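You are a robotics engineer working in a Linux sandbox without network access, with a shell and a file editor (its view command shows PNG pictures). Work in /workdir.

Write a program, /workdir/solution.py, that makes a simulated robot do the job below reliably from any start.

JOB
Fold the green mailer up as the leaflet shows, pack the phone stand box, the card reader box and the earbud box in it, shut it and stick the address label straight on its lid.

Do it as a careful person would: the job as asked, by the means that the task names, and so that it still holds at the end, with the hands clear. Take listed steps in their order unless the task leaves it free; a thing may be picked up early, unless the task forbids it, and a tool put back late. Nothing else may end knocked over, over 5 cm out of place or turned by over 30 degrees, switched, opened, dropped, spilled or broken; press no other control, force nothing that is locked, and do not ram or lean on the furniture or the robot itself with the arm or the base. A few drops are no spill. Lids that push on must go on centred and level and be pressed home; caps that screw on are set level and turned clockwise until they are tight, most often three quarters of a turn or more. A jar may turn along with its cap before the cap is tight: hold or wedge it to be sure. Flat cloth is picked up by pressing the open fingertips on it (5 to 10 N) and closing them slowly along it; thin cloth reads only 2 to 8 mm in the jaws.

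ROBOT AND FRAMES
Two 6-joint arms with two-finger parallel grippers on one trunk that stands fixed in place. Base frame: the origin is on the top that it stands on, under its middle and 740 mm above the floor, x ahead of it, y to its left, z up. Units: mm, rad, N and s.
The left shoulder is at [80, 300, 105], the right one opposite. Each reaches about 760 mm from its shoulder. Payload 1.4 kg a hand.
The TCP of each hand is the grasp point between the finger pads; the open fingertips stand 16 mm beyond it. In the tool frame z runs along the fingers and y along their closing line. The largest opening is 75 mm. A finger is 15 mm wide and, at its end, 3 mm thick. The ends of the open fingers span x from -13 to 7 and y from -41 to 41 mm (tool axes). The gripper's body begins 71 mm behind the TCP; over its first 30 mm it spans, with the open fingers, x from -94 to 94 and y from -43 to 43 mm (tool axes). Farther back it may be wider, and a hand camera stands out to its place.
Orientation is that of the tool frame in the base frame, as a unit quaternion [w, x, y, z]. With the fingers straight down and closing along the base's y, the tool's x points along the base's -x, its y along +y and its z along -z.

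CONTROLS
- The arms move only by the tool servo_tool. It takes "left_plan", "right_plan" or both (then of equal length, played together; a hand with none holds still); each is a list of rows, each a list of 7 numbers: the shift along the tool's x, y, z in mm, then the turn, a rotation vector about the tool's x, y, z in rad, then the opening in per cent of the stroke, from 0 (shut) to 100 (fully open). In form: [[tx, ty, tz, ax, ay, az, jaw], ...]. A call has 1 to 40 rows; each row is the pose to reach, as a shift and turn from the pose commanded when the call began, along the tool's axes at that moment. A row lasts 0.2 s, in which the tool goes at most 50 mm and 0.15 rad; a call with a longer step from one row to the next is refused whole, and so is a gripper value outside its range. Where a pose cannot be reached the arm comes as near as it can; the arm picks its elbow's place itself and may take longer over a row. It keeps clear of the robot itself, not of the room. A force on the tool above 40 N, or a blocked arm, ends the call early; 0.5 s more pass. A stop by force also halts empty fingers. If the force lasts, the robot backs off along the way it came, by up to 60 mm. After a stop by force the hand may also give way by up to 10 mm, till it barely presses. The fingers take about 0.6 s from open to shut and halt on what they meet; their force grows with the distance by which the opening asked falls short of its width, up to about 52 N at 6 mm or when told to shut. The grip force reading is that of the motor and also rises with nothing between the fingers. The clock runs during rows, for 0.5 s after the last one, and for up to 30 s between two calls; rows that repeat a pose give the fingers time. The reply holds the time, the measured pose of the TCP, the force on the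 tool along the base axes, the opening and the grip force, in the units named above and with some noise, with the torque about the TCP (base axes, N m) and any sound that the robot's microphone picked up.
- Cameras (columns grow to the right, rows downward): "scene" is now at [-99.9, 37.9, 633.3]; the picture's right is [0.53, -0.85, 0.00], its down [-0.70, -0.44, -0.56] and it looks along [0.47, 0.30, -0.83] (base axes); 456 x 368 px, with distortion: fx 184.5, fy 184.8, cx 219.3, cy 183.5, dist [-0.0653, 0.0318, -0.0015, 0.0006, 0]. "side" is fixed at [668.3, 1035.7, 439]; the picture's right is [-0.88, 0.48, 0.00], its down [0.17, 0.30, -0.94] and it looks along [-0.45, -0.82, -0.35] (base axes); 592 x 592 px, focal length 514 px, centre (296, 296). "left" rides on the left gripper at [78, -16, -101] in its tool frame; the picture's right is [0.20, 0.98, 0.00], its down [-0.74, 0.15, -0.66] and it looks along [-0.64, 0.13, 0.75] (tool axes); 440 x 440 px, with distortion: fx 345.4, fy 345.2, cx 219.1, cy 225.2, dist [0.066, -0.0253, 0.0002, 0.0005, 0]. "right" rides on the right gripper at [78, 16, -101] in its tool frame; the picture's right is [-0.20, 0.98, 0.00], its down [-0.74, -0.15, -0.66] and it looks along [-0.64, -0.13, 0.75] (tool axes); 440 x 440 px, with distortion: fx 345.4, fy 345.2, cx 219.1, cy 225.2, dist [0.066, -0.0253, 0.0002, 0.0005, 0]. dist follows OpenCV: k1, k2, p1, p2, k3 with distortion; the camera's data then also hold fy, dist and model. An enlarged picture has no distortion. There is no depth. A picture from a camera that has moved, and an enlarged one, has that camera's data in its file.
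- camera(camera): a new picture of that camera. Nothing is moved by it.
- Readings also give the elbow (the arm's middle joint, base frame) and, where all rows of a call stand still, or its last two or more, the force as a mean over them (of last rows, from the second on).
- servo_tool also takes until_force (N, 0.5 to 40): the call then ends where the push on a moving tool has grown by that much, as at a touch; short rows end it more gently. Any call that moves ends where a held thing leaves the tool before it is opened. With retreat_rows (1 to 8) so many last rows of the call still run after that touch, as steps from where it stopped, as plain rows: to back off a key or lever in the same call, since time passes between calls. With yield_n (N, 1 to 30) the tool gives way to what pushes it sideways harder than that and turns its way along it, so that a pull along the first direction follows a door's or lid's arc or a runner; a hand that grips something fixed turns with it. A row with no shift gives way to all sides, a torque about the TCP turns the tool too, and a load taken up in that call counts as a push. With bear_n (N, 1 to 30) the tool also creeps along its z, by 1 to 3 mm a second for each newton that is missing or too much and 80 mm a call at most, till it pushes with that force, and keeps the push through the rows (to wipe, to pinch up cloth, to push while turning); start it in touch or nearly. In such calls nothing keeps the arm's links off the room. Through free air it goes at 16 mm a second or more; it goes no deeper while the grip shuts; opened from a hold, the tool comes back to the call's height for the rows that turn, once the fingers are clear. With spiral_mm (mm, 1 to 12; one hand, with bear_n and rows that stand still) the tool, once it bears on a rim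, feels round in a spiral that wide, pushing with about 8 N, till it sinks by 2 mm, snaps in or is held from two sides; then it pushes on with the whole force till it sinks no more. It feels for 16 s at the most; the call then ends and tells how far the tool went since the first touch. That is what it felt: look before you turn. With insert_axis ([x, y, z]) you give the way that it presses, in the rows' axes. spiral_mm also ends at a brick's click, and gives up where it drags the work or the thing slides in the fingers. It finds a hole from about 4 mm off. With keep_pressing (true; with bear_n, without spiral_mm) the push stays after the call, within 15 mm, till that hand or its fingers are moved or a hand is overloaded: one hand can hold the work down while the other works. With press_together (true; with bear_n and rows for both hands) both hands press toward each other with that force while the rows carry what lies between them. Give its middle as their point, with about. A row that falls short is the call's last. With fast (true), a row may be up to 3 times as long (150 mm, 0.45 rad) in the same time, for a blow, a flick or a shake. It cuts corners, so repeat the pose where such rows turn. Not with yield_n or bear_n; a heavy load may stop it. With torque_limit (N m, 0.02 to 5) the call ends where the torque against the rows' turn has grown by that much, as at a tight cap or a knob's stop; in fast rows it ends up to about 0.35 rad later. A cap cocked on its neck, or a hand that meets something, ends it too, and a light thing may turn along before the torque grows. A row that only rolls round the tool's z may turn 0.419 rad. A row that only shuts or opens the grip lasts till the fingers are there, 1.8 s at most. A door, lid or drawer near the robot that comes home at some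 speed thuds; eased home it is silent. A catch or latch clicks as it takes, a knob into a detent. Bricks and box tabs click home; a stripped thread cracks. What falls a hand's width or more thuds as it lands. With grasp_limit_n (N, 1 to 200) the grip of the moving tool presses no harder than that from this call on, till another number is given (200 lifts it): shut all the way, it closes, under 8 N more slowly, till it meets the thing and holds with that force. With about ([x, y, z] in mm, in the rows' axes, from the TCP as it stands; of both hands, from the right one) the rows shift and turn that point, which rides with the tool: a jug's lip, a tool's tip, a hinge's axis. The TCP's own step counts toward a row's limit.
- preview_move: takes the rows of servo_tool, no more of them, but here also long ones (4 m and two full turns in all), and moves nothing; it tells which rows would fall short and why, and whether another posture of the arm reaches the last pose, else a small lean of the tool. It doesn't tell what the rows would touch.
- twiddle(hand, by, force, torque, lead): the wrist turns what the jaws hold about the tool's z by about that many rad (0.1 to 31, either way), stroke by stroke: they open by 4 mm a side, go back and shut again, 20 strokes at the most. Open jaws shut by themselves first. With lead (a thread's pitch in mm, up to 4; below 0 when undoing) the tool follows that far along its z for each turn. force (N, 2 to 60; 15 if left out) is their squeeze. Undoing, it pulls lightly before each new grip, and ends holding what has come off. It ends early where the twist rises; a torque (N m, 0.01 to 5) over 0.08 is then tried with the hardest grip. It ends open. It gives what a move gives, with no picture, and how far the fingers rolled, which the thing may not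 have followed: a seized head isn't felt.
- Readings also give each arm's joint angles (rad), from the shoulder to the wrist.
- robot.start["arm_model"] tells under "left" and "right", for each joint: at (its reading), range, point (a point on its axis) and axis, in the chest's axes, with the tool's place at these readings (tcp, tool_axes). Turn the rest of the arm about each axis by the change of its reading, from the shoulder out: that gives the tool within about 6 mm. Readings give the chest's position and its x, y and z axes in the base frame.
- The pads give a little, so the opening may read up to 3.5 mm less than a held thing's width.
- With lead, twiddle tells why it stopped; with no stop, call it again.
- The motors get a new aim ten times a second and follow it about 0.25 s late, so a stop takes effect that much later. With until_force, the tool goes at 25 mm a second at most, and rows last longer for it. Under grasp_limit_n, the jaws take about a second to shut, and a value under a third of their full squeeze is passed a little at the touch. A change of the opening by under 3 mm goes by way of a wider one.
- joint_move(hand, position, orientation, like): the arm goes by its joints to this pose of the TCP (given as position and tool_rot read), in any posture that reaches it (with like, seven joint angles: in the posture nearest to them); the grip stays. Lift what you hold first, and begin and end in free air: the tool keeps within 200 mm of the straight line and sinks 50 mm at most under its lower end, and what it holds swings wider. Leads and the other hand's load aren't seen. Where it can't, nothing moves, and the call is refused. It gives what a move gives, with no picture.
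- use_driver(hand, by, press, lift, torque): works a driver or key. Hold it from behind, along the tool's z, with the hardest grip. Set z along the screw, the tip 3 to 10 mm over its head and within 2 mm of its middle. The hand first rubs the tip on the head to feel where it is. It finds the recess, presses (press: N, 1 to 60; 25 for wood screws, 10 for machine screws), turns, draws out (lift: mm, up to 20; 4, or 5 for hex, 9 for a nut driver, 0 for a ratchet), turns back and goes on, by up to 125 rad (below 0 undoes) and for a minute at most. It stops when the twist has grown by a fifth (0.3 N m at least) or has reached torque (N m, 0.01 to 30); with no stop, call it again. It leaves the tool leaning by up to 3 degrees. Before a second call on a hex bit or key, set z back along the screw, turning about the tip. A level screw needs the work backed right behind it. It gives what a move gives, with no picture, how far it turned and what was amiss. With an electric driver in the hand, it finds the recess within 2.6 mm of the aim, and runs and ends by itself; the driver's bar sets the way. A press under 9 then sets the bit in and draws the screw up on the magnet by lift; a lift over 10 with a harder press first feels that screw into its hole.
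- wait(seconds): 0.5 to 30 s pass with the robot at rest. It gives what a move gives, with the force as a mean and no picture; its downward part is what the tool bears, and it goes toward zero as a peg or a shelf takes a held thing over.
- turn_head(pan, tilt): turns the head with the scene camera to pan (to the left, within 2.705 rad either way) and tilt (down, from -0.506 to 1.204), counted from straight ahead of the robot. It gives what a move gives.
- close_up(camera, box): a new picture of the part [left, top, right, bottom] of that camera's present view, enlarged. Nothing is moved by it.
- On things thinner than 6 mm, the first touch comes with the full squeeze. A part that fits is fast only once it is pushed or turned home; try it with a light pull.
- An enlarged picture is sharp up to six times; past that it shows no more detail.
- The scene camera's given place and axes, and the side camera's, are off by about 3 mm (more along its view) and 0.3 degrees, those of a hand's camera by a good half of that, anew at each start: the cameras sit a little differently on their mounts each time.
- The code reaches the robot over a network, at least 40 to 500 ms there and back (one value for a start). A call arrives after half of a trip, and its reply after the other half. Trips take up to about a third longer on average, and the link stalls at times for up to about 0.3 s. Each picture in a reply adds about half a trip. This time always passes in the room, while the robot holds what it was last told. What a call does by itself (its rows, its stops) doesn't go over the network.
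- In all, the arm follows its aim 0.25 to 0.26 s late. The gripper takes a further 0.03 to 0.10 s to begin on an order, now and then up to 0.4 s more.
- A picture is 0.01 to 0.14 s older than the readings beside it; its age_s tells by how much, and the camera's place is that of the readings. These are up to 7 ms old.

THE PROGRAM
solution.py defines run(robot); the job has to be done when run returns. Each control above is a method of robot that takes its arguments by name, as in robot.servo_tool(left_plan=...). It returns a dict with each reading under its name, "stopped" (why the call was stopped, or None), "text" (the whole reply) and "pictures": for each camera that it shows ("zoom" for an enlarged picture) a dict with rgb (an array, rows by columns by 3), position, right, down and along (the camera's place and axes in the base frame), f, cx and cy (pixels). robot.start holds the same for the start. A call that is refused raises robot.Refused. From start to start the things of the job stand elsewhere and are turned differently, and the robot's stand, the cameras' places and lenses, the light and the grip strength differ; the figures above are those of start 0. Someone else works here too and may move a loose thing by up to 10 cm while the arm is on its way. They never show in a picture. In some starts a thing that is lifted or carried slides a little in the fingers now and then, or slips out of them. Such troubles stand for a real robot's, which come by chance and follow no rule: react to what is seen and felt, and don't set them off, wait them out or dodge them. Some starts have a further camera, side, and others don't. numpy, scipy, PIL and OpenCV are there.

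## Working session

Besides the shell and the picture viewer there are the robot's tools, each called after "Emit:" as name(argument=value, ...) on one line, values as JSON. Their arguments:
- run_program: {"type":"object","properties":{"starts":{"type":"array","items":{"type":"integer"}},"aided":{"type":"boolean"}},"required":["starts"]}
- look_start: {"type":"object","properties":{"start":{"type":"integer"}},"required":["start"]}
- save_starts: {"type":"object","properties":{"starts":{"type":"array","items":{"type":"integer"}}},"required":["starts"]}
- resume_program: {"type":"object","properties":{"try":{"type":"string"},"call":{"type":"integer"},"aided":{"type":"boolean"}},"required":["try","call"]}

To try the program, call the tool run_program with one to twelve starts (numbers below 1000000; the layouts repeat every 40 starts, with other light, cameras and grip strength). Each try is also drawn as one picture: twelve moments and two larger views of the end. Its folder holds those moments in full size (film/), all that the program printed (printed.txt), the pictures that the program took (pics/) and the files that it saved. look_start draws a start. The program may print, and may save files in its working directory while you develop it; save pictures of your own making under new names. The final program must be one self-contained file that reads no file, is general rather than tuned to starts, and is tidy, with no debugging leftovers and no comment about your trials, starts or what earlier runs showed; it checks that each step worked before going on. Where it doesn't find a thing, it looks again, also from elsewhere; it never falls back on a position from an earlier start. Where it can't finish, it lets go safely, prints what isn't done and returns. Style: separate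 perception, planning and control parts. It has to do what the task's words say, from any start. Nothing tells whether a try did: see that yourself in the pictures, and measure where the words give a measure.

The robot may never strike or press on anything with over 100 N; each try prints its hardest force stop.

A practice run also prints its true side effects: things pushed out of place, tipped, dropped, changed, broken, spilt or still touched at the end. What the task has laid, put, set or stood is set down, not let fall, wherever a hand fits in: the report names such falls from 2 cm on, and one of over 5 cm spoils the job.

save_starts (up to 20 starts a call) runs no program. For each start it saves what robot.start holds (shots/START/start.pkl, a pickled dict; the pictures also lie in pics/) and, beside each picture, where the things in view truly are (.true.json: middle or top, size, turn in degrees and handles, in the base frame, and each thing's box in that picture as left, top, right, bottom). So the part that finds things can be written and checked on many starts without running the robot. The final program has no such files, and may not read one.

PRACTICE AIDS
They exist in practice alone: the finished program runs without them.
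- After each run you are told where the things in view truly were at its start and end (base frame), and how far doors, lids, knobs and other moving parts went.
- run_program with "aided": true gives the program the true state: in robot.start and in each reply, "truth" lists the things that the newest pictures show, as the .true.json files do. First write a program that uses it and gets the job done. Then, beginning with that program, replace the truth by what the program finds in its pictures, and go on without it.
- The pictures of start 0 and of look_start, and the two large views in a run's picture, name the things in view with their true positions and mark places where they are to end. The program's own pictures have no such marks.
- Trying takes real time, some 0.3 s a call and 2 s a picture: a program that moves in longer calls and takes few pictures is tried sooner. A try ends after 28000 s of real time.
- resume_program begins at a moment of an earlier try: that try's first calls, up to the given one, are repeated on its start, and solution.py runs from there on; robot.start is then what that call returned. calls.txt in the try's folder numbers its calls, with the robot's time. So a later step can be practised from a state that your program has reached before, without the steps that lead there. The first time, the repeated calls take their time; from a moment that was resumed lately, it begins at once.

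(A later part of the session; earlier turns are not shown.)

```bash
cd /workdir; sed -n '/^def plan_move/,$p' dev/p5_moves.py | tail -n +24; tail -n +1 dev/p3_ctl.py | sed -n '/^class Arms/,$p'
```

```text
    """On which side of the mailer's middle line a move ends."""
    return 1 if apply(stations[-1].pose, (0, 0, TIP))[1] > 0 else -1


def plan_pinch(room, angles, name):
    for most in (55, 46, 38, 30):
        plan = plan_move(room, lambda side: [pinch(name, angles, along, most) for along in FLAPS[name][1]])
        if plan:
            return plan
    return None


def plan_fold_back(room, angles):
    """The lid sweeps over the floor, so the other hand holds the flat side wall next to the push."""
    def holds(stations, side):
        return hold_down(room, [(x, -side * y) for y in (120, 140, 160) for x in (10, 30, -15)], stations)
    return plan_move(room, lambda side: [fold_back(angles, -side * along, reach) for along in (78, 45) for reach in (115, 146)], holds)


def plan_bend_front(room, angles):
    for most in (153, 149, 145):
        plan = plan_move(room, lambda side: [bend_front(angles, room.place, most)])
        if plan:
            return plan
    return None


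def plan_crease_back(room, angles):
    def holds(stations, side):
        s = -work_side(stations)
        return hold_down(room, [(x, y * s) for x in (-82, -90) for y in (50, 80)], [each for each in stations if each.tag in ("grip", "up")], "back")

    if min(room.card_clearance(room.place, {**angles, "back": a}) for a in (4, 10, 20, 35, 55)) < 2:
        return None
    for most in (104, 96, 88):
        plan = plan_move(room, lambda side: [crease_back(angles, room.place, most)], holds)
        if plan:
            return plan
    return None


def plan_ear(room, angles, name):
    s = SIDES[name[-1]]
    return plan_move(room, lambda side: [fold_ear(angles, name)],
                     lambda stations, side: hold_down(room, [(0, 0), (0, -30 * s), (20, -30 * s), (0, -60 * s), (20, -60 * s)], stations))


def plan_side(room, angles, tag, variants):
    """The other hand holds the floor, or the far side wall while that lies flat."""
    s = SIDES[tag]
    far = angles.get("outer" + opposite(tag), 0)
    places = [(x, -y * s) for y in (20, 45, 70) for x in (0, 25)] + [(x, -125 * s) for x in (0, 25) if far < 10]
    return plan_move(room, variants, lambda stations, side: hold_down(room, places, stations))


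def plan_curl(room, angles, tag):
    return plan_side(room, angles, tag, lambda side: [curl_side(angles, tag)])


def plan_roll(room, angles, tag):
    """A back wall that leans out keeps its ear too high for the roll, so the other hand stands it up."""
    def variants(side):
        return [roll_side({**angles, "back": 90}, tag)]

    if angles["back"] < 85 and angles["inner" + opposite(tag)] + angles["top" + opposite(tag)] < 150:
        return plan_move(room, variants, lambda stations, side: hold_ear(angles, "back ear" + opposite(tag), stations))
    return plan_side(room, angles, tag, variants)


def plan_wing(room, angles, name, goal=160.0):
    s = SIDES[name[-1]]
    return plan_move(room, lambda side: [fold_wing(angles, name, goal)],
                     lambda stations, side: hold_down(room, [(x, -y * s) for y in (20, 50) for x in (20, 0, 35)], stations))


def plan_bend_tuck(room, angles):
    """The other hand holds the mailer down by the pile in it."""
    return plan_move(room, lambda side: [bend_tuck(angles, s, 106) for s in (1, -1)],
                     lambda stations, side: hold_down(room, [PILE[:2, 3]], stations, "pile"))


def plan_tuck_in(room, angles):
    return plan_move(room, lambda side: [tuck_in(angles, finger) for finger in (1, -1)])


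SHUT = {"back": 90, "lid": 90, "tuck": 90, "wing+": 92, "wing-": 92}
LABEL_SPOT = (-1.0, 17.0)  # where the leaflet has the label's middle


def label_source(room):
    """Where the label lies, in the mailer's frame."""
    return inv(room.place) @ room.things["label"].pose @ shift(2 * EZ)


def plan_label(room, angles):
    """Plans to take the label to the shut lid. The other hand holds it down while the first comes free."""
    angles = {**angles, **SHUT}
    targets = [flat_pose(*LABEL_SPOT, yaw, face("lid", angles, (-190, 0))[0][2]) for yaw in (-np.pi / 2, np.pi / 2)]

    def holds(stations, side):
        off = np.sign(apply(stations[-4].pose, (0, 0, TIP))[:2] - LABEL_SPOT)
        return hold_down(room, [LABEL_SPOT - off * xy for xy in ((0, 0), (0, 33), (30, 0), (30, 33))], stations[-4:], "lid")
    return plan_move(room, lambda side: [carry_label(angles, label_source(room), targets)], holds)


def plan_finish(room, angles):
    """Plans to shut the lid, if it can then be labelled where it is."""
    return plan_label(room, angles) and plan_tuck_in(room, angles)


def apart(a, b):
    """How far the mailer's parts go between two places, roughly."""
    return np.hypot(*(a - b)[:2, 3]) + 150 * abs(wrap(yaw_of(a) - yaw_of(b)))


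def mailer_path(room, angles, goal):
    """Places, close together, by which the mailer gets to a goal with its front wall in reach all the way; or None."""
    least, held = min(room.card_clearance(room.place, angles) - 0.5, 2), slide_by_wall(angles, [goal])[3]

    def passable(place):
        held.place = place
        return room.card_clearance(place, angles) >= least and any(np.isfinite(room.rate(hand, held, slice(None))[0]).any() for hand in HANDS)

    def leg(a, b):
        path = [blend(a, b, t) for t in np.linspace(0, 1, 2 + int(apart(a, b) / 35))[1:]]
        return path if all(map(passable, path)) else None

    def options(a):
        ends = [goal] + [shift((x, y, 0)) @ a @ flat_pose(0, 0, yaw) for x, y, yaw in itertools.product((-45, 0, 45), (-45, 0, 45), (-0.35, 0, 0.35))]
        return [(10 + apart(a, b), b, lambda b=b: leg(a, b)) for b in ends]

    legs = best_first(room.place, options, lambda place: apart(place, goal) - 0.01, 500) if passable(goal) else None
    return legs and [place for each in legs for place in each]


def plan_slide(room, angles, path):
    """Plans to move the mailer as far along a path as one grip allows."""
    for count in sorted({int(np.ceil(share * len(path))) for share in (1, 0.8, 0.62, 0.45, 0.3, 0.15)}, reverse=True):
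        plan = plan_move(room, lambda side: [slide_by_wall(angles, path[:count])])
        if plan:
            return plan
    return None


def plan_transfer(room, angles, name, targets, rise=40 * EZ):
    """Plans to put a box down at one of some poses in the base frame."""
    box, back = room.things[name], inv(room.place)

    def variants(side):
        stations = transfer(angles, box.size, back @ box.pose, [back @ T for T in targets], rise)
        stations[3].swing = np.inf
        return [stations]
    return plan_move(room.without(name), variants)


def can_grip(room, angles, name):
    box = room.things[name]
    return bool(plan_move(room.without(name), lambda side: [transfer(angles, box.size, inv(room.place) @ box.pose, [np.eye(4)], EZ)[:3]]))


def plan_pack(room, angles, name):
    return plan_transfer(room, angles, name, [room.place @ PILE @ flat_pose(0, 0, yaw, room.filled) for yaw in (0, np.pi)], 12 * EX + (78 - room.filled) * EZ)


def lookouts(room, angles, hand, mount, aims, distances, rng, balls=(), count=400):
    """True joint angles, well clear of everything, at which a hand's camera looks down at one of some points."""
    turned = ANY_AXES[rng.integers(len(ANY_AXES), size=5 * count)]
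    sight = unit(mount[:3, :3] @ [0, -0.25, 1])
    turned = turned[(turned @ sight)[:, 2] < -0.6][:count]
    spots = mount[:3, 3] + rng.uniform(*distances, (len(turned), 1)) * sight
    T = poses_at(turned, np.asarray(aims)[rng.integers(len(aims), size=len(turned))], spots)
    kin = room.kins[hand]
    q = kin.solve(T)[0]
    q = q[(kin.slack(T) > 0.1) & (np.abs(q[:, 4] - np.pi / 2) < 1.1) & (T[:, 2, 3] > 110)]
    if not len(q):
        return q
    centres = arm_balls(kin, q, FULL)
    return q[np.minimum(clearance(centres, room.solids(angles)), robot_clearance(kin, centres, balls)) >= FAR - 1]


def blank_points(place, angles):
    return np.vstack([apply(T, np.c_[PANELS[name].outline, np.zeros(len(PANELS[name].outline))]) for name, T in panel_poses(place, angles).items()])


def distance_to_blank(xy, places):
    """How far some points lie from the flat blank at the nearest of some places."""
    points = np.c_[xy, np.zeros(len(xy))]
    return np.min([((apply(inv(place), points)[:, :2] @ FAN) - extents).max(1) for place in places for extents in CardShape.extents.values()], 0)


def parking(room, ground, name, places):
    """Poses on bare table where a box is out of the way of a blank at some places."""
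    box, xy = room.things[name], np.column_stack(grid(np.arange(75, 700, 25), np.arange(-750, 751, 25)))
    away = distance_to_blank(xy, places) - box.radius
    free = np.min([np.linalg.norm(xy - thing.middle[:2], axis=1) - thing.radius for thing in room.things.values() if thing is not box], 0, initial=1e3)
    cost = np.linalg.norm(xy - box.middle[:2], axis=1) / 400 + 4 * np.exp(-away / 35) + unhandiness(room, xy)
    cost[(ground.room_at(xy) < box.radius + 5) | (free < box.radius + 25) | (away < 20)] = np.inf
    return [flat_pose(*xy[i], yaw) for i in np.argsort(cost)[:30:3] if np.isfinite(cost[i]) for yaw in np.arange(4) * np.pi / 4]


def unhandiness(room, xy):
    """How badly some points lie for the hands."""
    reach = np.min([np.abs(np.linalg.norm(xy - kin.base[:2], axis=1) - 300) for kin in room.kins.values()], 0)
    return (reach / 130) ** 4 + 4 * np.exp((100 - np.linalg.norm(xy, axis=1)) / 40)


def plan_drag(room, angles, name):
    """Plans to draw a box that cannot be gripped towards a handier place."""
    box, (length, bearing) = room.things[name], grid((50, 90, 130), np.radians(np.arange(0, 360, 20)))
    ways = length[:, None] * np.c_[np.cos(bearing), np.sin(bearing), 0 * bearing]
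    cost, rest = np.log(0.3 + unhandiness(room, (box.middle + ways)[:, :2])) + length / 400, room.without(name)
    least = min(rest.standing_room(angles, box) - 1, 8)
    for way in ways[np.argsort(cost)[:25]]:
        if all(rest.standing_room(angles, Box(shift(way * t) @ box.pose, box.size)) > least for t in (0.2, 0.4, 0.6, 0.8, 1)):
            plan = plan_move(room, lambda side: [drag(room, angles, name, way)])
            if plan:
                return plan
    return None


def plan_shove(room, angles, remaining):
    """Plans the first of the pushes that take the feeder to a place of which nothing remains to be gone."""
    start, rest = room.things["feeder"].pose, room.without("feeder", "label")
    least = min(rest.standing_room(angles, room.things["feeder"]) - 1, 8)

    def push(side, path):
        if all(rest.standing_room(angles, Box(place, FEEDER)) > least for place in path[::-1]):
            return plan_move(room, lambda _: [shove(room, angles, side, path)])
        return None

    def options(place):
        for side, distance, drift, turn in itertools.product(range(4), (25, 55, 110, 180, 260), (0, -0.3, 0.3), (0, -0.003, 0.003)):
            path = shove_path(place, side, distance, drift, turn)
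            if not (drift and turn):
                yield 100 + distance * (1 + abs(drift) + 100 * abs(turn)), path[-1], lambda side=side, path=path: push(side, path)

    plans = best_first(start, options, remaining, 250)
    return plans[0] if plans else None


def feeder_berths(room, ground, places):
    """Points on the table where the feeder is out of the way of the blank at some places."""
    xy = np.column_stack(grid(np.arange(100, 600, 25), np.arange(-750, 751, 25)))
    return xy[(distance_to_blank(xy, places) > 150) & (ground.room_at(xy) > 50) & (unhandiness(room, xy) < 0.6)]


def can_peel(room, place):
    """Whether a hand can take the label from the feeder at a place."""
    room = room.at(flat_pose(2000, 0, 0))
    room.things = {**room.things, **feeder_solids(place)}
    return bool(plan_move(room, lambda side: [carry_label({}, label_source(room), [np.eye(4)])[:5]]))
class Arms:
    """Moves both arms along paths of true tool poses."""

    def __init__(self, robot):
        self.robot = robot
        self.arm = {hand: Arm(hand, robot.start) for hand in HANDS}
        self.reply, self.clicks = robot.start, 0

    def __getitem__(self, hand):
        return self.arm[hand]

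    def take(self, reply):
        self.reply = reply
        self.clicks += "click" in reply.get("text", "")
        if "left_position" in reply:
            for arm in self.arm.values():
                arm.read(reply)
        return reply

    def wait(self, seconds):
        self.take(self.robot.wait(seconds=seconds))

    def move(self, paths, step=30.0, turn=0.12, hold=0, **options):
        """Runs paths {hand: [Goal, ...]} side by side in straight pieces. Returns None, or why the move ended early."""
        stops = {}
        for hand, path in paths.items():
            arm = self.arm[hand]
            stops[hand] = [(arm.aim, arm.give, arm.jaw)]
            for goal in path:
                T, _, jaw = stops[hand][-1]
                T = T if goal.pose is None else goal.pose
                give = arm.kin.yielding(arm.kin.inverse(T), goal.force, goal.spot)
                stops[hand].append((T, give, jaw if goal.opening is None else goal.opening))
        rows = {hand: [] for hand in paths}
        for i in range(1, max(len(s) for s in stops.values())):
            ends = {hand: (s[min(i, len(s)) - 1], s[min(i, len(s) - 1)]) for hand, s in stops.items()}
            gaps = [gap(a[0], b[0]) for a, b in ends.values()]
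            count = max(1, *(int(np.ceil(max(d / step, a / turn) - 1e-3)) for d, a in gaps))
            for hand, (a, b) in ends.items():
                for t in np.arange(1, count + 1) / count:
                    q = self.arm[hand].kin.inverse(blend(a[0], b[0], t))
                    rows[hand].append((q, a[1] + (b[1] - a[1]) * t, a[2] + (b[2] - a[2]) * t))
        return self.play({hand: r + r[-1:] * hold for hand, r in rows.items()}, **options)

    def play(self, rows, holding=False, **options):
        """Runs rows {hand: [(joint readings, the joints' give, opening), ...]} of equal length.

        Where a thing leaves the fingers, they go on unless they are to keep holding it."""
        for _ in range(1000):
            rows = self.within_limits(rows)
            why = self.send({hand: each[:40] for hand, each in rows.items()}, **options)
            done = 40
            if why:
                if "left the tool" not in why or (holding and min(self.arm[hand].opening for hand in rows) < 0.8):
                    return why
                done = int(re.search(r"row (\d+)", why)[1])
                for hand, each in rows.items():
                    self.arm[hand].jaw = each[min(done, len(each)) - 1][2]
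                done = max(min(done, len(each) - 1), 1)
            rows = {hand: each[done:] for hand, each in rows.items()}
            if not any(rows.values()):
                break
        return None

    def send(self, rows, **options):
        plans, last = {}, {}
        for hand, each in rows.items():
            arm, plans[hand + "_plan"] = self.arm[hand], []
            for q, give, jaw in each:
                arm.drive = np.clip(arm.drive + (q - arm.q_aim) / 0.003, -1, 1)
                arm.trim = arm.trim * np.exp(-np.abs(q - arm.q_aim).max())
                arm.q_aim, arm.give, arm.jaw = q, give, jaw
                last[hand] = arm.kin.as_read(np.clip(q + give + arm.trim + LAG * arm.drive, arm.kin.low + 0.025, arm.kin.high - 0.025))
                D = inv(arm.sent) @ last[hand]
                plans[hand + "_plan"].append([*map(float, D[:3, 3]), *map(float, rotvec(D[:3, :3])), float(np.clip(100 * jaw / FULL, 0, 100))])
        reply = self.take(self.robot.servo_tool(**plans, **options))
        short = [line for line in reply["text"].splitlines() if "out of reach" in line or "short by" in line]
        for hand, arm in self.arm.items():
            arm.sent = last.get(hand, arm.sent)
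            if reply["stopped"] or any(line.startswith(hand) for line in short):
                arm.aim_here()
        return reply["stopped"] or (short[0] if short else None)

    def within_limits(self, rows):
        """The same rows, with more put in wherever a step would be too long."""
        def fill(a, b):
            share = 0
            for hand in rows:
                ends = np.array([a[hand][0] + a[hand][1], b[hand][0] + b[hand][1]])
                distance, angle = gap(*self.arm[hand].kin.forward(ends))
                share = max(share, distance / 38, angle / 0.105, np.abs(ends[0] - ends[1]).max() / 0.2)
            if share <= 1:
                return [b]
            count = int(np.ceil(share))
            parts = [{h: tuple(u + (v - u) * i / count for u, v in zip(a[h], b[h])) for h in rows} for i in range(count + 1)]
            return [row for pair in zip(parts, parts[1:]) for row in fill(*pair)]

        done = [{hand: (self.arm[hand].q_aim, self.arm[hand].give, self.arm[hand].jaw) for hand in rows}]
        for row in zip(*rows.values()):
            done += fill(done[-1], dict(zip(rows, row)))
        return {hand: [row[hand] for row in done[1:]] for hand in rows}

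    def settle(self, hands, tries=3, tolerance=0.8):
        """Trims the aims in free air until the tools stand where they are wanted."""
        for _ in range(tries):
            off = [self.arm[h] for h in hands if np.linalg.norm(self.arm[h].tip - apply(self.arm[h].aim, (0, 0, TIP))) > tolerance]
            if not off:
                break
            for arm in off:
                arm.trim = np.clip(arm.trim + 0.7 * (arm.q_aim - arm.q), -0.03, 0.03)
            self.play({arm.hand: [(arm.q_aim, arm.give, arm.jaw)] * 2 for arm in off})
```

```bash
cd /workdir; cat dev/p7_eyes.py
```

```text
# ----------------------------------------------------------------------------
# Perception, part 2: what is believed about the things, the arms and the cameras
# ----------------------------------------------------------------------------

ITEMS = {"phone stand box": BoxShape("red", (100, 45, 17)), "card reader box": BoxShape("yellow", (70, 40, 17)),
         "earbud box": BoxShape("purple", (55, 55, 20))}
FEEDER, LEAFLET = (120, 118, 75), (420, 195, 270)
LABEL = BoxShape("white", (100, 92, 0.2), FEEDER[2])
LABEL_AHEAD = 37.0  # how far the label's middle lies from the feeder's, along the label's y
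SHAPES = {"mailer": CARD_SHAPE, "label": LABEL, **ITEMS}


class Belief:
    """Named lists of numbers with their joint covariance."""

    def __init__(self):
        self.slot, self.mean, self.doubt = {}, np.zeros(0), np.zeros((0, 0))
        self.sought, self.met = np.zeros(0, int), np.zeros(0, bool)  # in the last fit: whose edge each point was, and if it was found

    def __contains__(self, name):
        return name in self.slot

    def __getitem__(self, name):
        return self.mean[self.slot[name]]

    def spread(self, name):
        return np.sqrt(np.diag(self.doubt)[self.slot[name]])

    def put(self, name, values, spread, part=slice(None)):
        """Sets values afresh, forgetting what was known of them."""
        if name not in self.slot:
            self.slot[name] = len(self.mean) + np.arange(len(values))
            self.mean, self.doubt = np.pad(self.mean, (0, len(values))), np.pad(self.doubt, (0, len(values)))
        at = self.slot[name][part]
        self.mean[at], self.doubt[at], self.doubt[:, at] = values, 0, 0
        self.doubt[at, at] = np.square(spread)

    def forget(self, name):
        del self.slot[name]

    def blur(self, name, spread, part=slice(None), keep=1.0):
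        """Adds doubt to some values, after shrinking them to a share."""
        at = self.slot[name][part]
        self.mean[at] *= keep
        self.doubt[at] *= keep
        self.doubt[:, at] *= keep
        self.doubt[at, at] += np.square(spread)

    def sensitivity(self, source, eye):
        """How a camera shifts and turns, in its own axes, with all the values; eye(errors) gives its pose."""
        errors, H = self[source], np.zeros((6, len(self.mean)))
        back = inv(eye(errors))
        for at, step in zip(self.slot[source], np.eye(len(errors)) * 1e-5):
            D = back @ eye(errors + step)
            H[:, at] = np.r_[D[:3, 3], D[2, 1], D[0, 2], D[1, 0]] / 1e-5
        return H

    def fit(self, view, name, rough=False):
        """Fits a thing to a picture, and takes over what that tells if the fit is good."""
        shape, camera, values = SHAPES[name], view.eye(self[view.source]), self[name]
        H = np.vstack([self.sensitivity(view.source, view.eye), np.eye(len(self.mean))[self.slot[name]]])
        L = np.linalg.cholesky(H @ self.doubt @ H.T + 1e-10 * np.eye(len(H)))

        def model(z):
            y = L @ z
            return camera @ pose(rot(y[3:6]), y[:3]), shape.poses(values + y[6:])

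        z = fit_outline(view, shape, model, np.zeros(len(H)), 9) if rough else np.zeros(len(H))
        if shape is CARD_SHAPE:
            z, doubt, parts, met = best_fit(view, shape, model, fit_edges(view, shape, model, z, (12, 7, 4))[0] if rough else z)
        else:
            z, doubt, parts, met = fit_edges(view, shape, model, z, (7, 4, 2.5, 2))
        good = met.sum() >= max(15, 0.5 * len(met)) and np.abs(z).max() < 5
        if good:
            gain = self.doubt @ np.linalg.solve(L, H).T
            self.mean = self.mean + gain @ z
            self.doubt = self.doubt + gain @ (doubt - np.eye(len(z))) @ gain.T
            view.pose = view.eye(self[view.source])
        self.sought, self.met = parts, met
        return good


def top_view(view, image, height, low, high, cell):
    """An image of a view as seen from above on a level plane, rows along x, and where the view shows that plane."""
    x, y = np.meshgrid(np.arange(low[0], high[0], cell), np.arange(low[1], high[1], cell), indexing="ij")
    uv = view.project(np.stack([x, y, 0 * x + height], -1))
    return view.sample(image, uv), view.clear(uv)


def search_mailer(view, cell=5.0, radius=66):
    """Where the flat blank best covers the green in a picture, and what share of it is seen there."""
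    low = np.array([-500.0, -1000.0])
    green, clear = top_view(view, view.colour("green"), CARD, low, (1000, 1000), cell)
    votes, best = (np.where(green > 0.04, 1, -1) * clear).astype(np.float32), (0, None)
    for yaw in np.radians(np.arange(0, 360, 5)):
        stamp = np.zeros((2 * radius + 1,) * 2, np.float32)
        for panel in PANELS.values():
            cv2.fillPoly(stamp, [np.round((panel.outline @ rot(EZ * yaw)[:2, :2].T)[:, ::-1] / cell + radius).astype(np.int32)], 1)
        _, score, _, at = cv2.minMaxLoc(cv2.matchTemplate(votes, stamp, cv2.TM_CCORR) / stamp.sum())
        if score > best[0]:
            best = score, [*(low + (np.array(at[::-1]) + radius) * cell), wrap(yaw)]
    return best[1], best[0]


def search_box(view, shape, near=None):
    """Where patches of a box's colour and of about its size lie, the likeliest or nearest first."""
    mask = ((view.colour(shape.colour) > 0.06) & (view.blocked == 0)).astype(np.uint8)
    count, _, stats, middles = cv2.connectedComponentsWithStats(cv2.morphologyEx(mask, cv2.MORPH_CLOSE, np.ones((3, 3))))
    found, half = [], shape.size[2] / 2
    for area, middle in zip(stats[1:, 4], view.ground(middles[1:], shape.foot + half) if count > 1 else ()):
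        whole = cv2.contourArea(cv2.convexHull(view.project(middle + shape.corners - EZ * half).astype(np.float32)))
        if 0.3 < area / max(whole, 1) < 1.8 and np.linalg.norm(middle[:2]) < 1100:
            found.append((abs(np.log(area / whole)) if near is None else np.linalg.norm(middle[:2] - near[:2]), *middle[:2]))
    return [np.array(each[1:]) for each in sorted(found)]


def feeder_side(view, xy, yaw):
    """The label's yaw at which its feeder best covers the dark grey round it, and what share of the feeder is that grey."""
    def patch(shape, T):
        mask = np.zeros_like(view.blocked)
        cv2.fillConvexPoly(mask, cv2.convexHull(view.project(apply(T, shape.corners)).astype(np.int32)), 1)
        return (mask > 0) & (view.blocked == 0)

    label = patch(LABEL, LABEL.poses([*xy, yaw])["box"])
    if not label.any():
        return yaw, 0.0
    dark = (view.light < 0.5 * np.percentile(view.light[label], 90)) & (view.shares[..., 2] > view.shares[..., 0] - 0.01) & (view.colour("green") < 0.04)
    yaws = yaw + np.arange(4) * np.pi / 2
    bodies = [patch(BoxShape(None, FEEDER), flat_pose(*xy, a) @ shift(-LABEL_AHEAD * EY)) & ~label for a in yaws]
    best = np.argmax([(2 * dark[body] - 1).sum() for body in bodies])
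    return wrap(yaws[best]), dark[bodies[best]].sum() / max(bodies[best].sum(), 1)


def feeder_solids(place):
    return {"feeder": Box(place, FEEDER), "label": Box(place @ shift((0, LABEL_AHEAD, LABEL.foot - 2)), (*LABEL.size[:2], 4))}


class Ground:
    """A map of where bare table has been seen."""

    CELL, LOW, HIGH = 8.0, np.array([-600.0, -1000.0]), np.array([1000.0, 1000.0])

    def __init__(self, view, place):
        """Learns the table's colour from beside the blank."""
        uv = view.project(apply(place, [(x, y, 0) for x in np.arange(-300, 100, 10) for y in np.arange(-260, 261, 10)]))[None]
        shares = view.sample(view.shares, uv)[view.clear(uv) & (view.sample(view.colour("green"), uv) < 0.03) & (view.sample(view.shares[..., 0] - view.shares[..., 2], uv) > 0.03)]
        self.tint = np.median(shares - shares[:, 1:2], 0)
        self.bare, self.white = np.zeros((2, *np.ceil((self.HIGH - self.LOW) / self.CELL).astype(int)), bool)
        self.front = place[:3, 0]

    def add(self, view):
        off = np.linalg.norm(view.shares - view.shares[..., 1:2] - self.tint, axis=2).astype(np.float32)
        off, clear = top_view(view, off, 0, self.LOW, self.HIGH, self.CELL)
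        self.bare |= cv2.morphologyEx((clear & (off < 0.035)).astype(np.uint8), cv2.MORPH_OPEN, np.ones((3, 3))) > 0
        self.white |= clear & (top_view(view, view.colour("white"), 0, self.LOW, self.HIGH, self.CELL)[0] > 0.02)

    def cells(self, xy):
        return np.clip(np.round((np.asarray(xy)[..., :2] - self.LOW) / self.CELL).astype(int), 0, np.array(self.bare.shape) - 1)

    def outline(self):
        """The table's outline: the hull of the larger bare patches."""
        _, patches, stats, _ = cv2.connectedComponentsWithStats(self.bare.astype(np.uint8))
        cells = np.argwhere(self.bare & (stats[patches, 4] > 80))
        return cv2.convexHull((self.LOW + cells * self.CELL).astype(np.float32))

    def fixtures(self):
        """The leaflet's stand, and the walls that may rise from the table's back and ends."""
        middle, size, angle = cv2.minAreaRect(self.outline())
        table, cells = flat_pose(*middle, np.radians(angle)), np.argwhere(self.white)
        on_table = (np.abs(apply(inv(table), np.c_[self.LOW + cells * self.CELL, np.zeros(len(cells))])[:, :2]) < np.array(size) / 2 - 25).all(1)
        white = np.zeros(self.white.shape, np.uint8)
        white[tuple(cells[on_table].T)] = 1
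        white = cv2.morphologyEx(cv2.morphologyEx(white, cv2.MORPH_CLOSE, np.ones((7, 7))), cv2.MORPH_OPEN, np.ones((5, 5)))
        _, patches, stats, _ = cv2.connectedComponentsWithStats(white)
        sheet = self.LOW + np.argwhere(patches == 1 + np.argmax(np.r_[stats[1:, 4], 0])) * self.CELL
        sheet, seen = np.c_[sheet, np.zeros(len(sheet))], len(sheet) > 350
        ways = np.array([sign * table[:3, int(size[1] < size[0])] for sign in (1, -1)])
        front = ways[np.argmax(ways @ (table[:3, 3] - sheet.mean(0) if seen else self.front))]
        along, found = np.cross(front, EZ), {}
        for name, out, reach in (("back wall", -front, min(size) / 2), ("end wall", along, max(size) / 2), ("other end wall", -along, max(size) / 2)):
            found[name] = Solid(pose(axes(out, x=EZ), table[:3, 3] + out * reach), rectangle(4000, 4000), 20, 2000)
        if seen:
            foot = np.percentile(sheet @ front, 99.5) + self.CELL
            ends = np.percentile(sheet[sheet @ front > foot - 70] @ along, (0, 100))
            spare = 10 + max(0, LEAFLET[0] - np.ptp(ends))
            found["leaflet"] = Solid(pose(np.column_stack([front, EZ, along]), foot * front),
                                     [(0, 0), (-0.7 * LEAFLET[1], LEAFLET[2]), (-LEAFLET[1], 0)], ends[0] - spare, ends[1] + spare)
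        return found

    def room_at(self, xy):
        """How far bare table reaches all round some points."""
        distance = cv2.distanceTransform(self.bare.astype(np.uint8), cv2.DIST_L2, 3) * self.CELL
        return distance[tuple(np.moveaxis(self.cells(xy), -1, 0))]


def best_yaw(view, shape, xy):
    patches, yaws = Patches(view, shape.colour, 110), np.radians(np.arange(0, 180, 9))
    return yaws[np.argmin([(patches.misses(shape, view.pose, shape.poses([*xy, yaw])) ** 2).sum() for yaw in yaws])]


class Eyes:
    """Takes pictures and keeps the belief up to date with them."""

    def __init__(self, arms):
        self.arms, self.robot, self.belief = arms, arms.robot, Belief()
        self.belief.put("scene", np.zeros(6), [2.5, 2.5, 5, .005, .005, .005])
        for hand in HANDS:
            self.belief.put(hand, arms[hand].kin.errors, Kinematics.SPREAD)
        self.posture = {hand: arms[hand].q for hand in HANDS}
        self.head = self.robot.start["pictures"]["scene"]

    def prepared(self, view, source, eye):
        """A view from the best-known place of its camera, with the robot blocked out."""
        view.source, view.eye, view.pose = source, eye, eye(self.belief[source])
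        for hand in HANDS:
            arm, doubt = self.arms[hand], min(2.5 + 400 * self.belief.spread(hand)[:3].min(), 12)
            view.block_hand(arm.pose, arm.opening, 3.5 if hand == source else doubt)
            balls = np.c_[arm_balls(arm.kin, arm.true_q, arm.opening), RADII][RADII > 9]
            view.block_balls(np.vstack([balls[-9:] if hand == source else balls + [0, 0, 0, doubt / 2], [(*arm.kin.base[:2], z, 45) for z in (20, 60)]]))
        view.block_balls(POLE[:-2])
        return view

    def scene_view(self, picture):
        view = View(picture)
        given = view.pose
        return self.prepared(view, "scene", lambda errors: given @ pose(rot(errors[3:]), errors[:3]))

    def hand_view(self, hand, picture=None):
        picture = picture or self.arms.take(self.robot.camera(camera=hand))["pictures"][hand]
        arm = self.arms[hand]
        q, heading, keep = arm.q, arm.heading, np.exp(-np.linalg.norm(arm.q - self.posture[hand]) / 0.6)
        self.belief.blur(hand, Kinematics.SPREAD[Kinematics.LOCAL] * np.sqrt(1 - keep ** 2), Kinematics.LOCAL, keep)
        self.posture[hand] = q
        return self.prepared(View(picture), hand, lambda errors: arm.camera(q, heading, errors))

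    def turn_head(self, point):
        pan = np.clip(np.arctan2(point[1], point[0] + 160), -2.7, 2.7)
        self.arms.take(self.robot.turn_head(pan=float(pan), tilt=float(min(np.arctan2(630, np.hypot(point[0] + 100, point[1])), 1.2))))
        return self.whole_view()

    def whole_view(self):
        self.head = self.arms.take(self.robot.camera(camera="scene"))["pictures"]["scene"]
        return self.scene_view(self.head)

    def head_view(self, point, radius):
        """An enlarged picture of a ball, from the head."""
        points = point + radius * np.vstack([np.eye(3), -np.eye(3)[:2]])
        head = View(self.head)
        if not head.shows(head.project(points), 0).all():
            head = self.turn_head(point)
        uv = np.clip(head.project(points), 0, head.size)
        half = min(max(np.ptp(uv, axis=0).max() / 2, 36), head.size.min() / 2)
        middle = np.clip((uv.min(0) + uv.max(0)) / 2, half, head.size - half)
        box = [int(v) for v in (*(middle - half), *(middle + half))]
        return self.scene_view(self.arms.take(self.robot.close_up(camera="scene", box=box))["pictures"]["zoom"])

    def fit(self, view, name, rough=False):
        good = self.belief.fit(view, name, rough)
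        self.recall(self.belief)
        return good

    def find_box(self, view, name):
        """Looks for a box anywhere in a picture; one from the head is enlarged for it."""
        shape, known = SHAPES[name], name in self.belief
        for xy in search_box(view, shape, self.belief[name] if known else None)[:3]:
            if shape is LABEL and feeder_side(view, xy, best_yaw(view, shape, xy))[1] < 0.5:
                continue
            close = self.head_view(np.r_[xy, shape.foot], 0.5 * shape.size[0] + 50) if view.source == "scene" else view
            xy = [*search_box(close, shape, xy), xy][0]
            yaw, was = best_yaw(close, shape, xy), self.belief[name][2] if known else 0.0
            yaw = was + wrap(yaw - was, np.pi / 2 if shape.size[0] == shape.size[1] else np.pi)
            before = copy.deepcopy(self.belief)
            self.belief.put(name, [*xy, feeder_side(close, xy, yaw)[0] if shape is LABEL else yaw], [12, 12, 0.2])
            if self.fit(close, name, rough=shape is not LABEL):
                return True
            self.recall(before)
        return False

    def sees_top(self, view, name, T):
        """Whether most of a box's top, in some pose, shows the box's colour."""
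        shape = SHAPES[name]
        x, y = np.meshgrid(*[np.linspace(-0.4, 0.4, 9) * size for size in shape.size[:2]])
        uv = view.project(apply(T, np.stack([x, y, 0 * x + shape.size[2]], -1)))
        shown = view.sample(view.colour(shape.colour), uv)[view.clear(uv)]
        return len(shown) > 10 and np.mean(shown > 0.05) > 0.6

    def find_blank(self, view):
        place, share = search_mailer(view)
        if share < 0.3:
            return False
        self.belief.put("mailer", np.r_[place, np.zeros(len(CARD_SHAPE.creases))], np.r_[10, 10, 0.06, np.full(len(CARD_SHAPE.creases), 0.1)])
        self.ground = Ground(view, self.place)
        self.ground.add(view)
        return self.fit(self.head_view(apply(self.place, (-60, 0, 0)), 240), "mailer")

    def track(self, view, worked=()):
        """Fits the mailer to a picture. Panels that are not where they were thought to be are sought all round their creases.

        So are those just worked on, if the picture does not show them. A mailer that fits nowhere near is sought farther off."""
        self.belief.blur("mailer", [0.5, 0.5, 0.003], slice(3))
        before = copy.deepcopy(self.belief)
        good = self.fit(view, "mailer")
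        for part, name in enumerate(CARD_SHAPE.creases, 1):
            met = self.belief.met[self.belief.sought == part]
            if (met.sum() < max(8, 0.75 * len(met)) if name in worked else good and len(met) >= 10 and met.mean() < 0.3):
                if self.seek_panel(view, name, before, good):
                    good = True
                elif good and met.sum() < 0.5 * len(met):
                    self.belief.put("mailer", before["mailer"][2 + part], before.spread("mailer")[2 + part], 2 + part)
        if not good and len(self.belief.met) >= 30:
            self.belief.blur("mailer", [40, 40, 0.15], slice(3))
            good = self.fit(view, "mailer", rough=True) and self.belief.met.mean() > 0.6
            if not good:
                self.recall(before)
        return good

    def seek_panel(self, view, name, before, good):
        """Tries a crease at all its angles. If one fits clearly better, the picture is fitted anew from the belief before it."""
        at, tried, scores = CARD_SHAPE.creases.index(name), np.arange(-30, 140, 3.0), []
        values, fitted = self.belief["mailer"], self.belief
        beyond = [3 + i for i, each in enumerate(CARD_SHAPE.creases) if PANELS[each].parent == name]
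        values[beyond] = before["mailer"][beyond]
        for values[3 + at] in tried:
            scores.append(agreement(Edges(view, CARD_SHAPE, view.pose, CARD_SHAPE.poses(values)).met(2.5 if good else 6)))
        self.belief = copy.deepcopy(before)
        self.belief.put("mailer", tried[np.argmax(scores)], 5, 3 + at)
        better = self.fit(view, "mailer") and agreement(self.belief.met) > agreement(fitted.met) + 10
        met = self.belief.met[self.belief.sought == 1 + at]
        if better and met.sum() >= max(8, 0.6 * len(met)):
            before.put("mailer", self.belief["mailer"][3 + at], 5, 3 + at)
            return True
        self.recall(fitted)
        view.pose = view.eye(fitted[view.source])
        return False

    def doubt(self, name):
        """By how many degrees a crease's angle is in doubt."""
        return self.belief.spread("mailer")[3 + CARD_SHAPE.creases.index(name)]

    def recall(self, belief):
        self.belief = belief
        for hand in HANDS:
            self.arms[hand].kin.adopt(belief[hand])

    def expect(self, angles=(), spread=3.0, place=None, slip=0.0):
        """Takes note of what a move should have done to the mailer, and by how many mm that may have slipped."""
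        if slip:
            folded, spreads = np.abs(self.belief["mailer"][3:]) > 8, self.belief.spread("mailer")[3:]
            self.belief.blur("mailer", np.where(folded, 3.0 * (spreads < 6), 1.2 * (spreads < 2)), slice(3, None))
        for name in angles:
            self.belief.put("mailer", angles[name], spread, 3 + CARD_SHAPE.creases.index(name))
        if place is not None:
            self.belief.put("mailer", [*place[:2, 3], yaw_of(place)], np.zeros(3), slice(3))
        self.belief.blur("mailer", [slip, slip, slip / 120], slice(3))

    def solids(self):
        """The loose things that have been found."""
        found = {name: Box(shape.poses(self.belief[name])["box"], shape.size) for name, shape in ITEMS.items() if name in self.belief}
        return {**found, **feeder_solids(flat_pose(*self.belief["label"]) @ shift(-LABEL_AHEAD * EY))} if "label" in self.belief else found

    @property
    def place(self):
        return flat_pose(*self.belief["mailer"][:3])

    @property
    def angles(self):
        return dict(zip(CARD_SHAPE.creases, self.belief["mailer"][3:]))
```

```bash
cd /workdir; for s in 18 9 21 23 0; do echo "== $s"; grep 'DONE\|FAIL\|: \|SOUND\|TRUE\|FIX\|STOP\|REGAIN' runs/058_start$s/log.txt | cut -c1-150 | sed 's/M\[.*t[0-9] //' | tail -9; done; ls runs | tail -42 | tr '\n' ' '
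```

```text
== 18
DONE survey call 39 t=76 [270. 169.] 13 
DONE park phon call 56 t=101 [270. 169.] 13 
park: the card reader box is not where it was
DONE park card call 84 t=152 [269. 168.] 13 
DONE park earb call 85 t=154 [269. 168.] 13 
DONE pf call 108 t=202 [269. 167.] 14 front=54
move_mailer: stopped in row 12 (left hand): the held thing left the tool; the commanded pose is now the measured one
move_mailer: stopped in row 12 (right hand): the held thing left the tool; the commanded pose is now the measured one
<run_path>.Trouble: stopped in row 12 (right hand): the held thing left the tool; the commanded pose is now the measured one
== 9
DONE park phon call 60 t=130 [294. 206.] -14 
park: right hand out of reach, approached as far as the arm can: row 1 (row 1: the arm would meet the robot's body; short by 15.0 mm and 0.017 rad)
DONE park card call 86 t=169 [294. 206.] -13 
DONE park earb call 103 t=209 [294. 206.] -13 
lift: the front flap did not stay up
lift: the front flap did not stay up
lift: the front flap did not stay up
lift: the front flap did not stay up
<run_path>.Trouble: the front flap did not stay up
== 21
DONE pf call 147 t=248 [245. 188.] -26 front=74
DONE slide call 160 t=277 [350.  21.] -21 front=74
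DONE pi- call 186 t=332 [350.  21.] -20 front=74 inner-=27
DONE pi+ call 205 t=367 [348.  18.] -21 front=73 inner+=20 inner-=27
DONE bend call 220 t=408 [347.  18.] -20 front=90 fe+=-24 inner+=21 fe-=-24 inner-=27
DONE crease call 239 t=470 [348.  19.] -21 front=90 back=43 fe+=-24 inner+=21 fe-=-24 inner-=27
stand_back: no way to do it was found
stand_back: no way to do it was found
<run_path>.Trouble: no way to do it was found
== 23
DONE pf call 129 t=232 [248.  98.] -4 front=64
DONE slide call 144 t=262 [347.  23.] -20 front=66
DONE pi- call 171 t=319 [348.  27.] -19 front=66 inner-=30
DONE pi+ call 190 t=355 [345.  23.] -18 front=66 inner+=22 inner-=30
DONE bend call 205 t=402 [343.  23.] -19 front=90 fe+=-26 inner+=22 fe-=-26 inner-=30
DONE crease call 224 t=460 [345.  24.] -19 front=90 back=44 fe+=-26 inner+=22 fe-=-26 inner-=30
stand_back: right hand out of reach, approached as far as the arm can: row 1 (row 1: the arm would meet the robot's body; short by 9.0 mm and 0.07 rad
stand_back: right hand out of reach, approached as far as the arm can: row 11 (row 11: the arm would meet the other arm; short by 8.0 mm and 0.035 rad
<run_path>.Trouble: right hand out of reach, approached as far as the arm can: row 11 (row 11: the arm would meet the other arm; short by 8.0 mm and 0
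== 0
DONE survey call 38 t=87 [307. 335.] -17 
DONE park phon call 39 t=89 [307. 335.] -17 
DONE park card call 58 t=120 [307. 335.] -17 
DONE park earb call 78 t=162 [306. 335.] -17 
lift: the front flap did not stay up
DONE pf call 126 t=248 [302. 334.] -16 front=53
move_mailer: no way to do it was found
move_mailer: no way to do it was found
<run_path>.Trouble: no way to do it was found
058_start21 058_start23 058_start25 058_start9 059_start13 059_start23 059_start24 059_start26 059_start27 059_start29 059_start37 059_start38 059_start39 059_start4 059_start5 059_start6 060_start25 061_start25 062_start25 063_start25 064_start25 065_start25 066_start25 067_start25 068_start25 069_start25 070_start25 071_start25 072_start25 073_start25 074_start25 075_start25 076_start25 077_start25 078_start25 079_start25 080_start25 081_start25 082_start25 083_start25 084_start25 085_start25 
```

```bash
cd /workdir/dev; python3 t71.py "[4,6,36,38,5,11,13,16,33,37,26,34,39,0,23]"; cat t71.py | head -30; cat t74.py | head -30
```

```text
from lib2 import *
ims=[]
for s in eval(sys.argv[1]):
    T=things(s); M=mailer(T); K=0.2; im=np.full((230,330,3),255,np.uint8)
    px=lambda P:np.round(np.c_[165-np.asarray(P)[:,1]*K,170-np.asarray(P)[:,0]*K]).astype(np.int32)
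    for n,p in PANELS.items(): cv2.fillPoly(im,[px(apply(M,np.c_[p.outline,np.zeros(len(p.outline))]))],(60,90,30) if n=='front' else (120,190,110))
    for n,t in T.items():
        c={'phone stand box':(0,0,220),'card reader box':(0,200,220),'earbud box':(200,0,160),'label feeder':(60,60,60),'address label':(255,160,0)}.get(n)
        if 'leaflet' in n: c=(160,160,160)
        if c and 'size' in t: cv2.polylines(im,[px(apply(flat_pose(*t['centre'][:2],np.radians(t['yaw'])),np.c_[rectangle(*t['size'][:2]),np.zeros(4)]))],True,c,2)
    for b,r in(((0,0),48),((60,300),60),((60,-300),60)): cv2.circle(im,tuple(map(int,px([b])[0])),int(r*K),(0,0,0),-1)
    for b in((60,300),(60,-300)): cv2.circle(im,tuple(map(int,px([b])[0])),int(480*K),(200,200,200),1)
    cv2.putText(im,str(s),(3,18),0,.6,(0,0,0),2); cv2.rectangle(im,(0,0),(329,229),(0,0,0),1); ims.append(im)
montage(ims,5)
from paper import *
def fake(s,ck='/workdir/runs/058_start25/ck_survey_71.7.pkl'):
    c=from_ck(ck); T=things(s); B=c.eyes.belief; M=mailer(T)
    B.put('mailer',[*M[:2,3],yaw_of(M)],[1,1,.01],slice(3)); L=label_of(s); B.put('label',[*L[:2,3],yaw_of(L)],[1,1,.01])
    for n in ITEMS: B.put(n,[*T[n]['centre'][:2],np.radians(T[n]['yaw'])],[1,1,.01])
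    c.room.fixtures={}; c.room.table=np.float32(rectangle(2000,2000)); c.eyes.ground.bare[:]=True; c.eyes.ground.bare[0]=False
    for h in HANDS: a=c.arms[h]; a.q=a.kin.rest.copy(); a.aim_here()
    c.refresh(); return c
if __name__=='__main__':
  def sh(s,plan): X.shove(s,plan); print('    shove',plan.hand,np.round(s.eyes.belief['label']*[1,1,57]))
  PX.shove=sh
  for s in eval(sys.argv[1]):
    c=fake(s); print(s,np.round(c.eyes.belief['label']*[1,1,57]),[can_grip(c.room,{},n) for n in ITEMS]); t=time.time()
    try:
        drag_test(c); print('   grip',[can_grip(c.room,{},n) for n in ITEMS])
        if distance_to_blank(c.room.things["feeder"].corners[:, :2], WORK_PLACES).min() < 30 : shove_test(c)
        else: c.present_feeder()
        peel_test(c)
    except Trouble as e: print('   FAIL',e)
    print('   cpu %.0f'%(time.time()-t))
```

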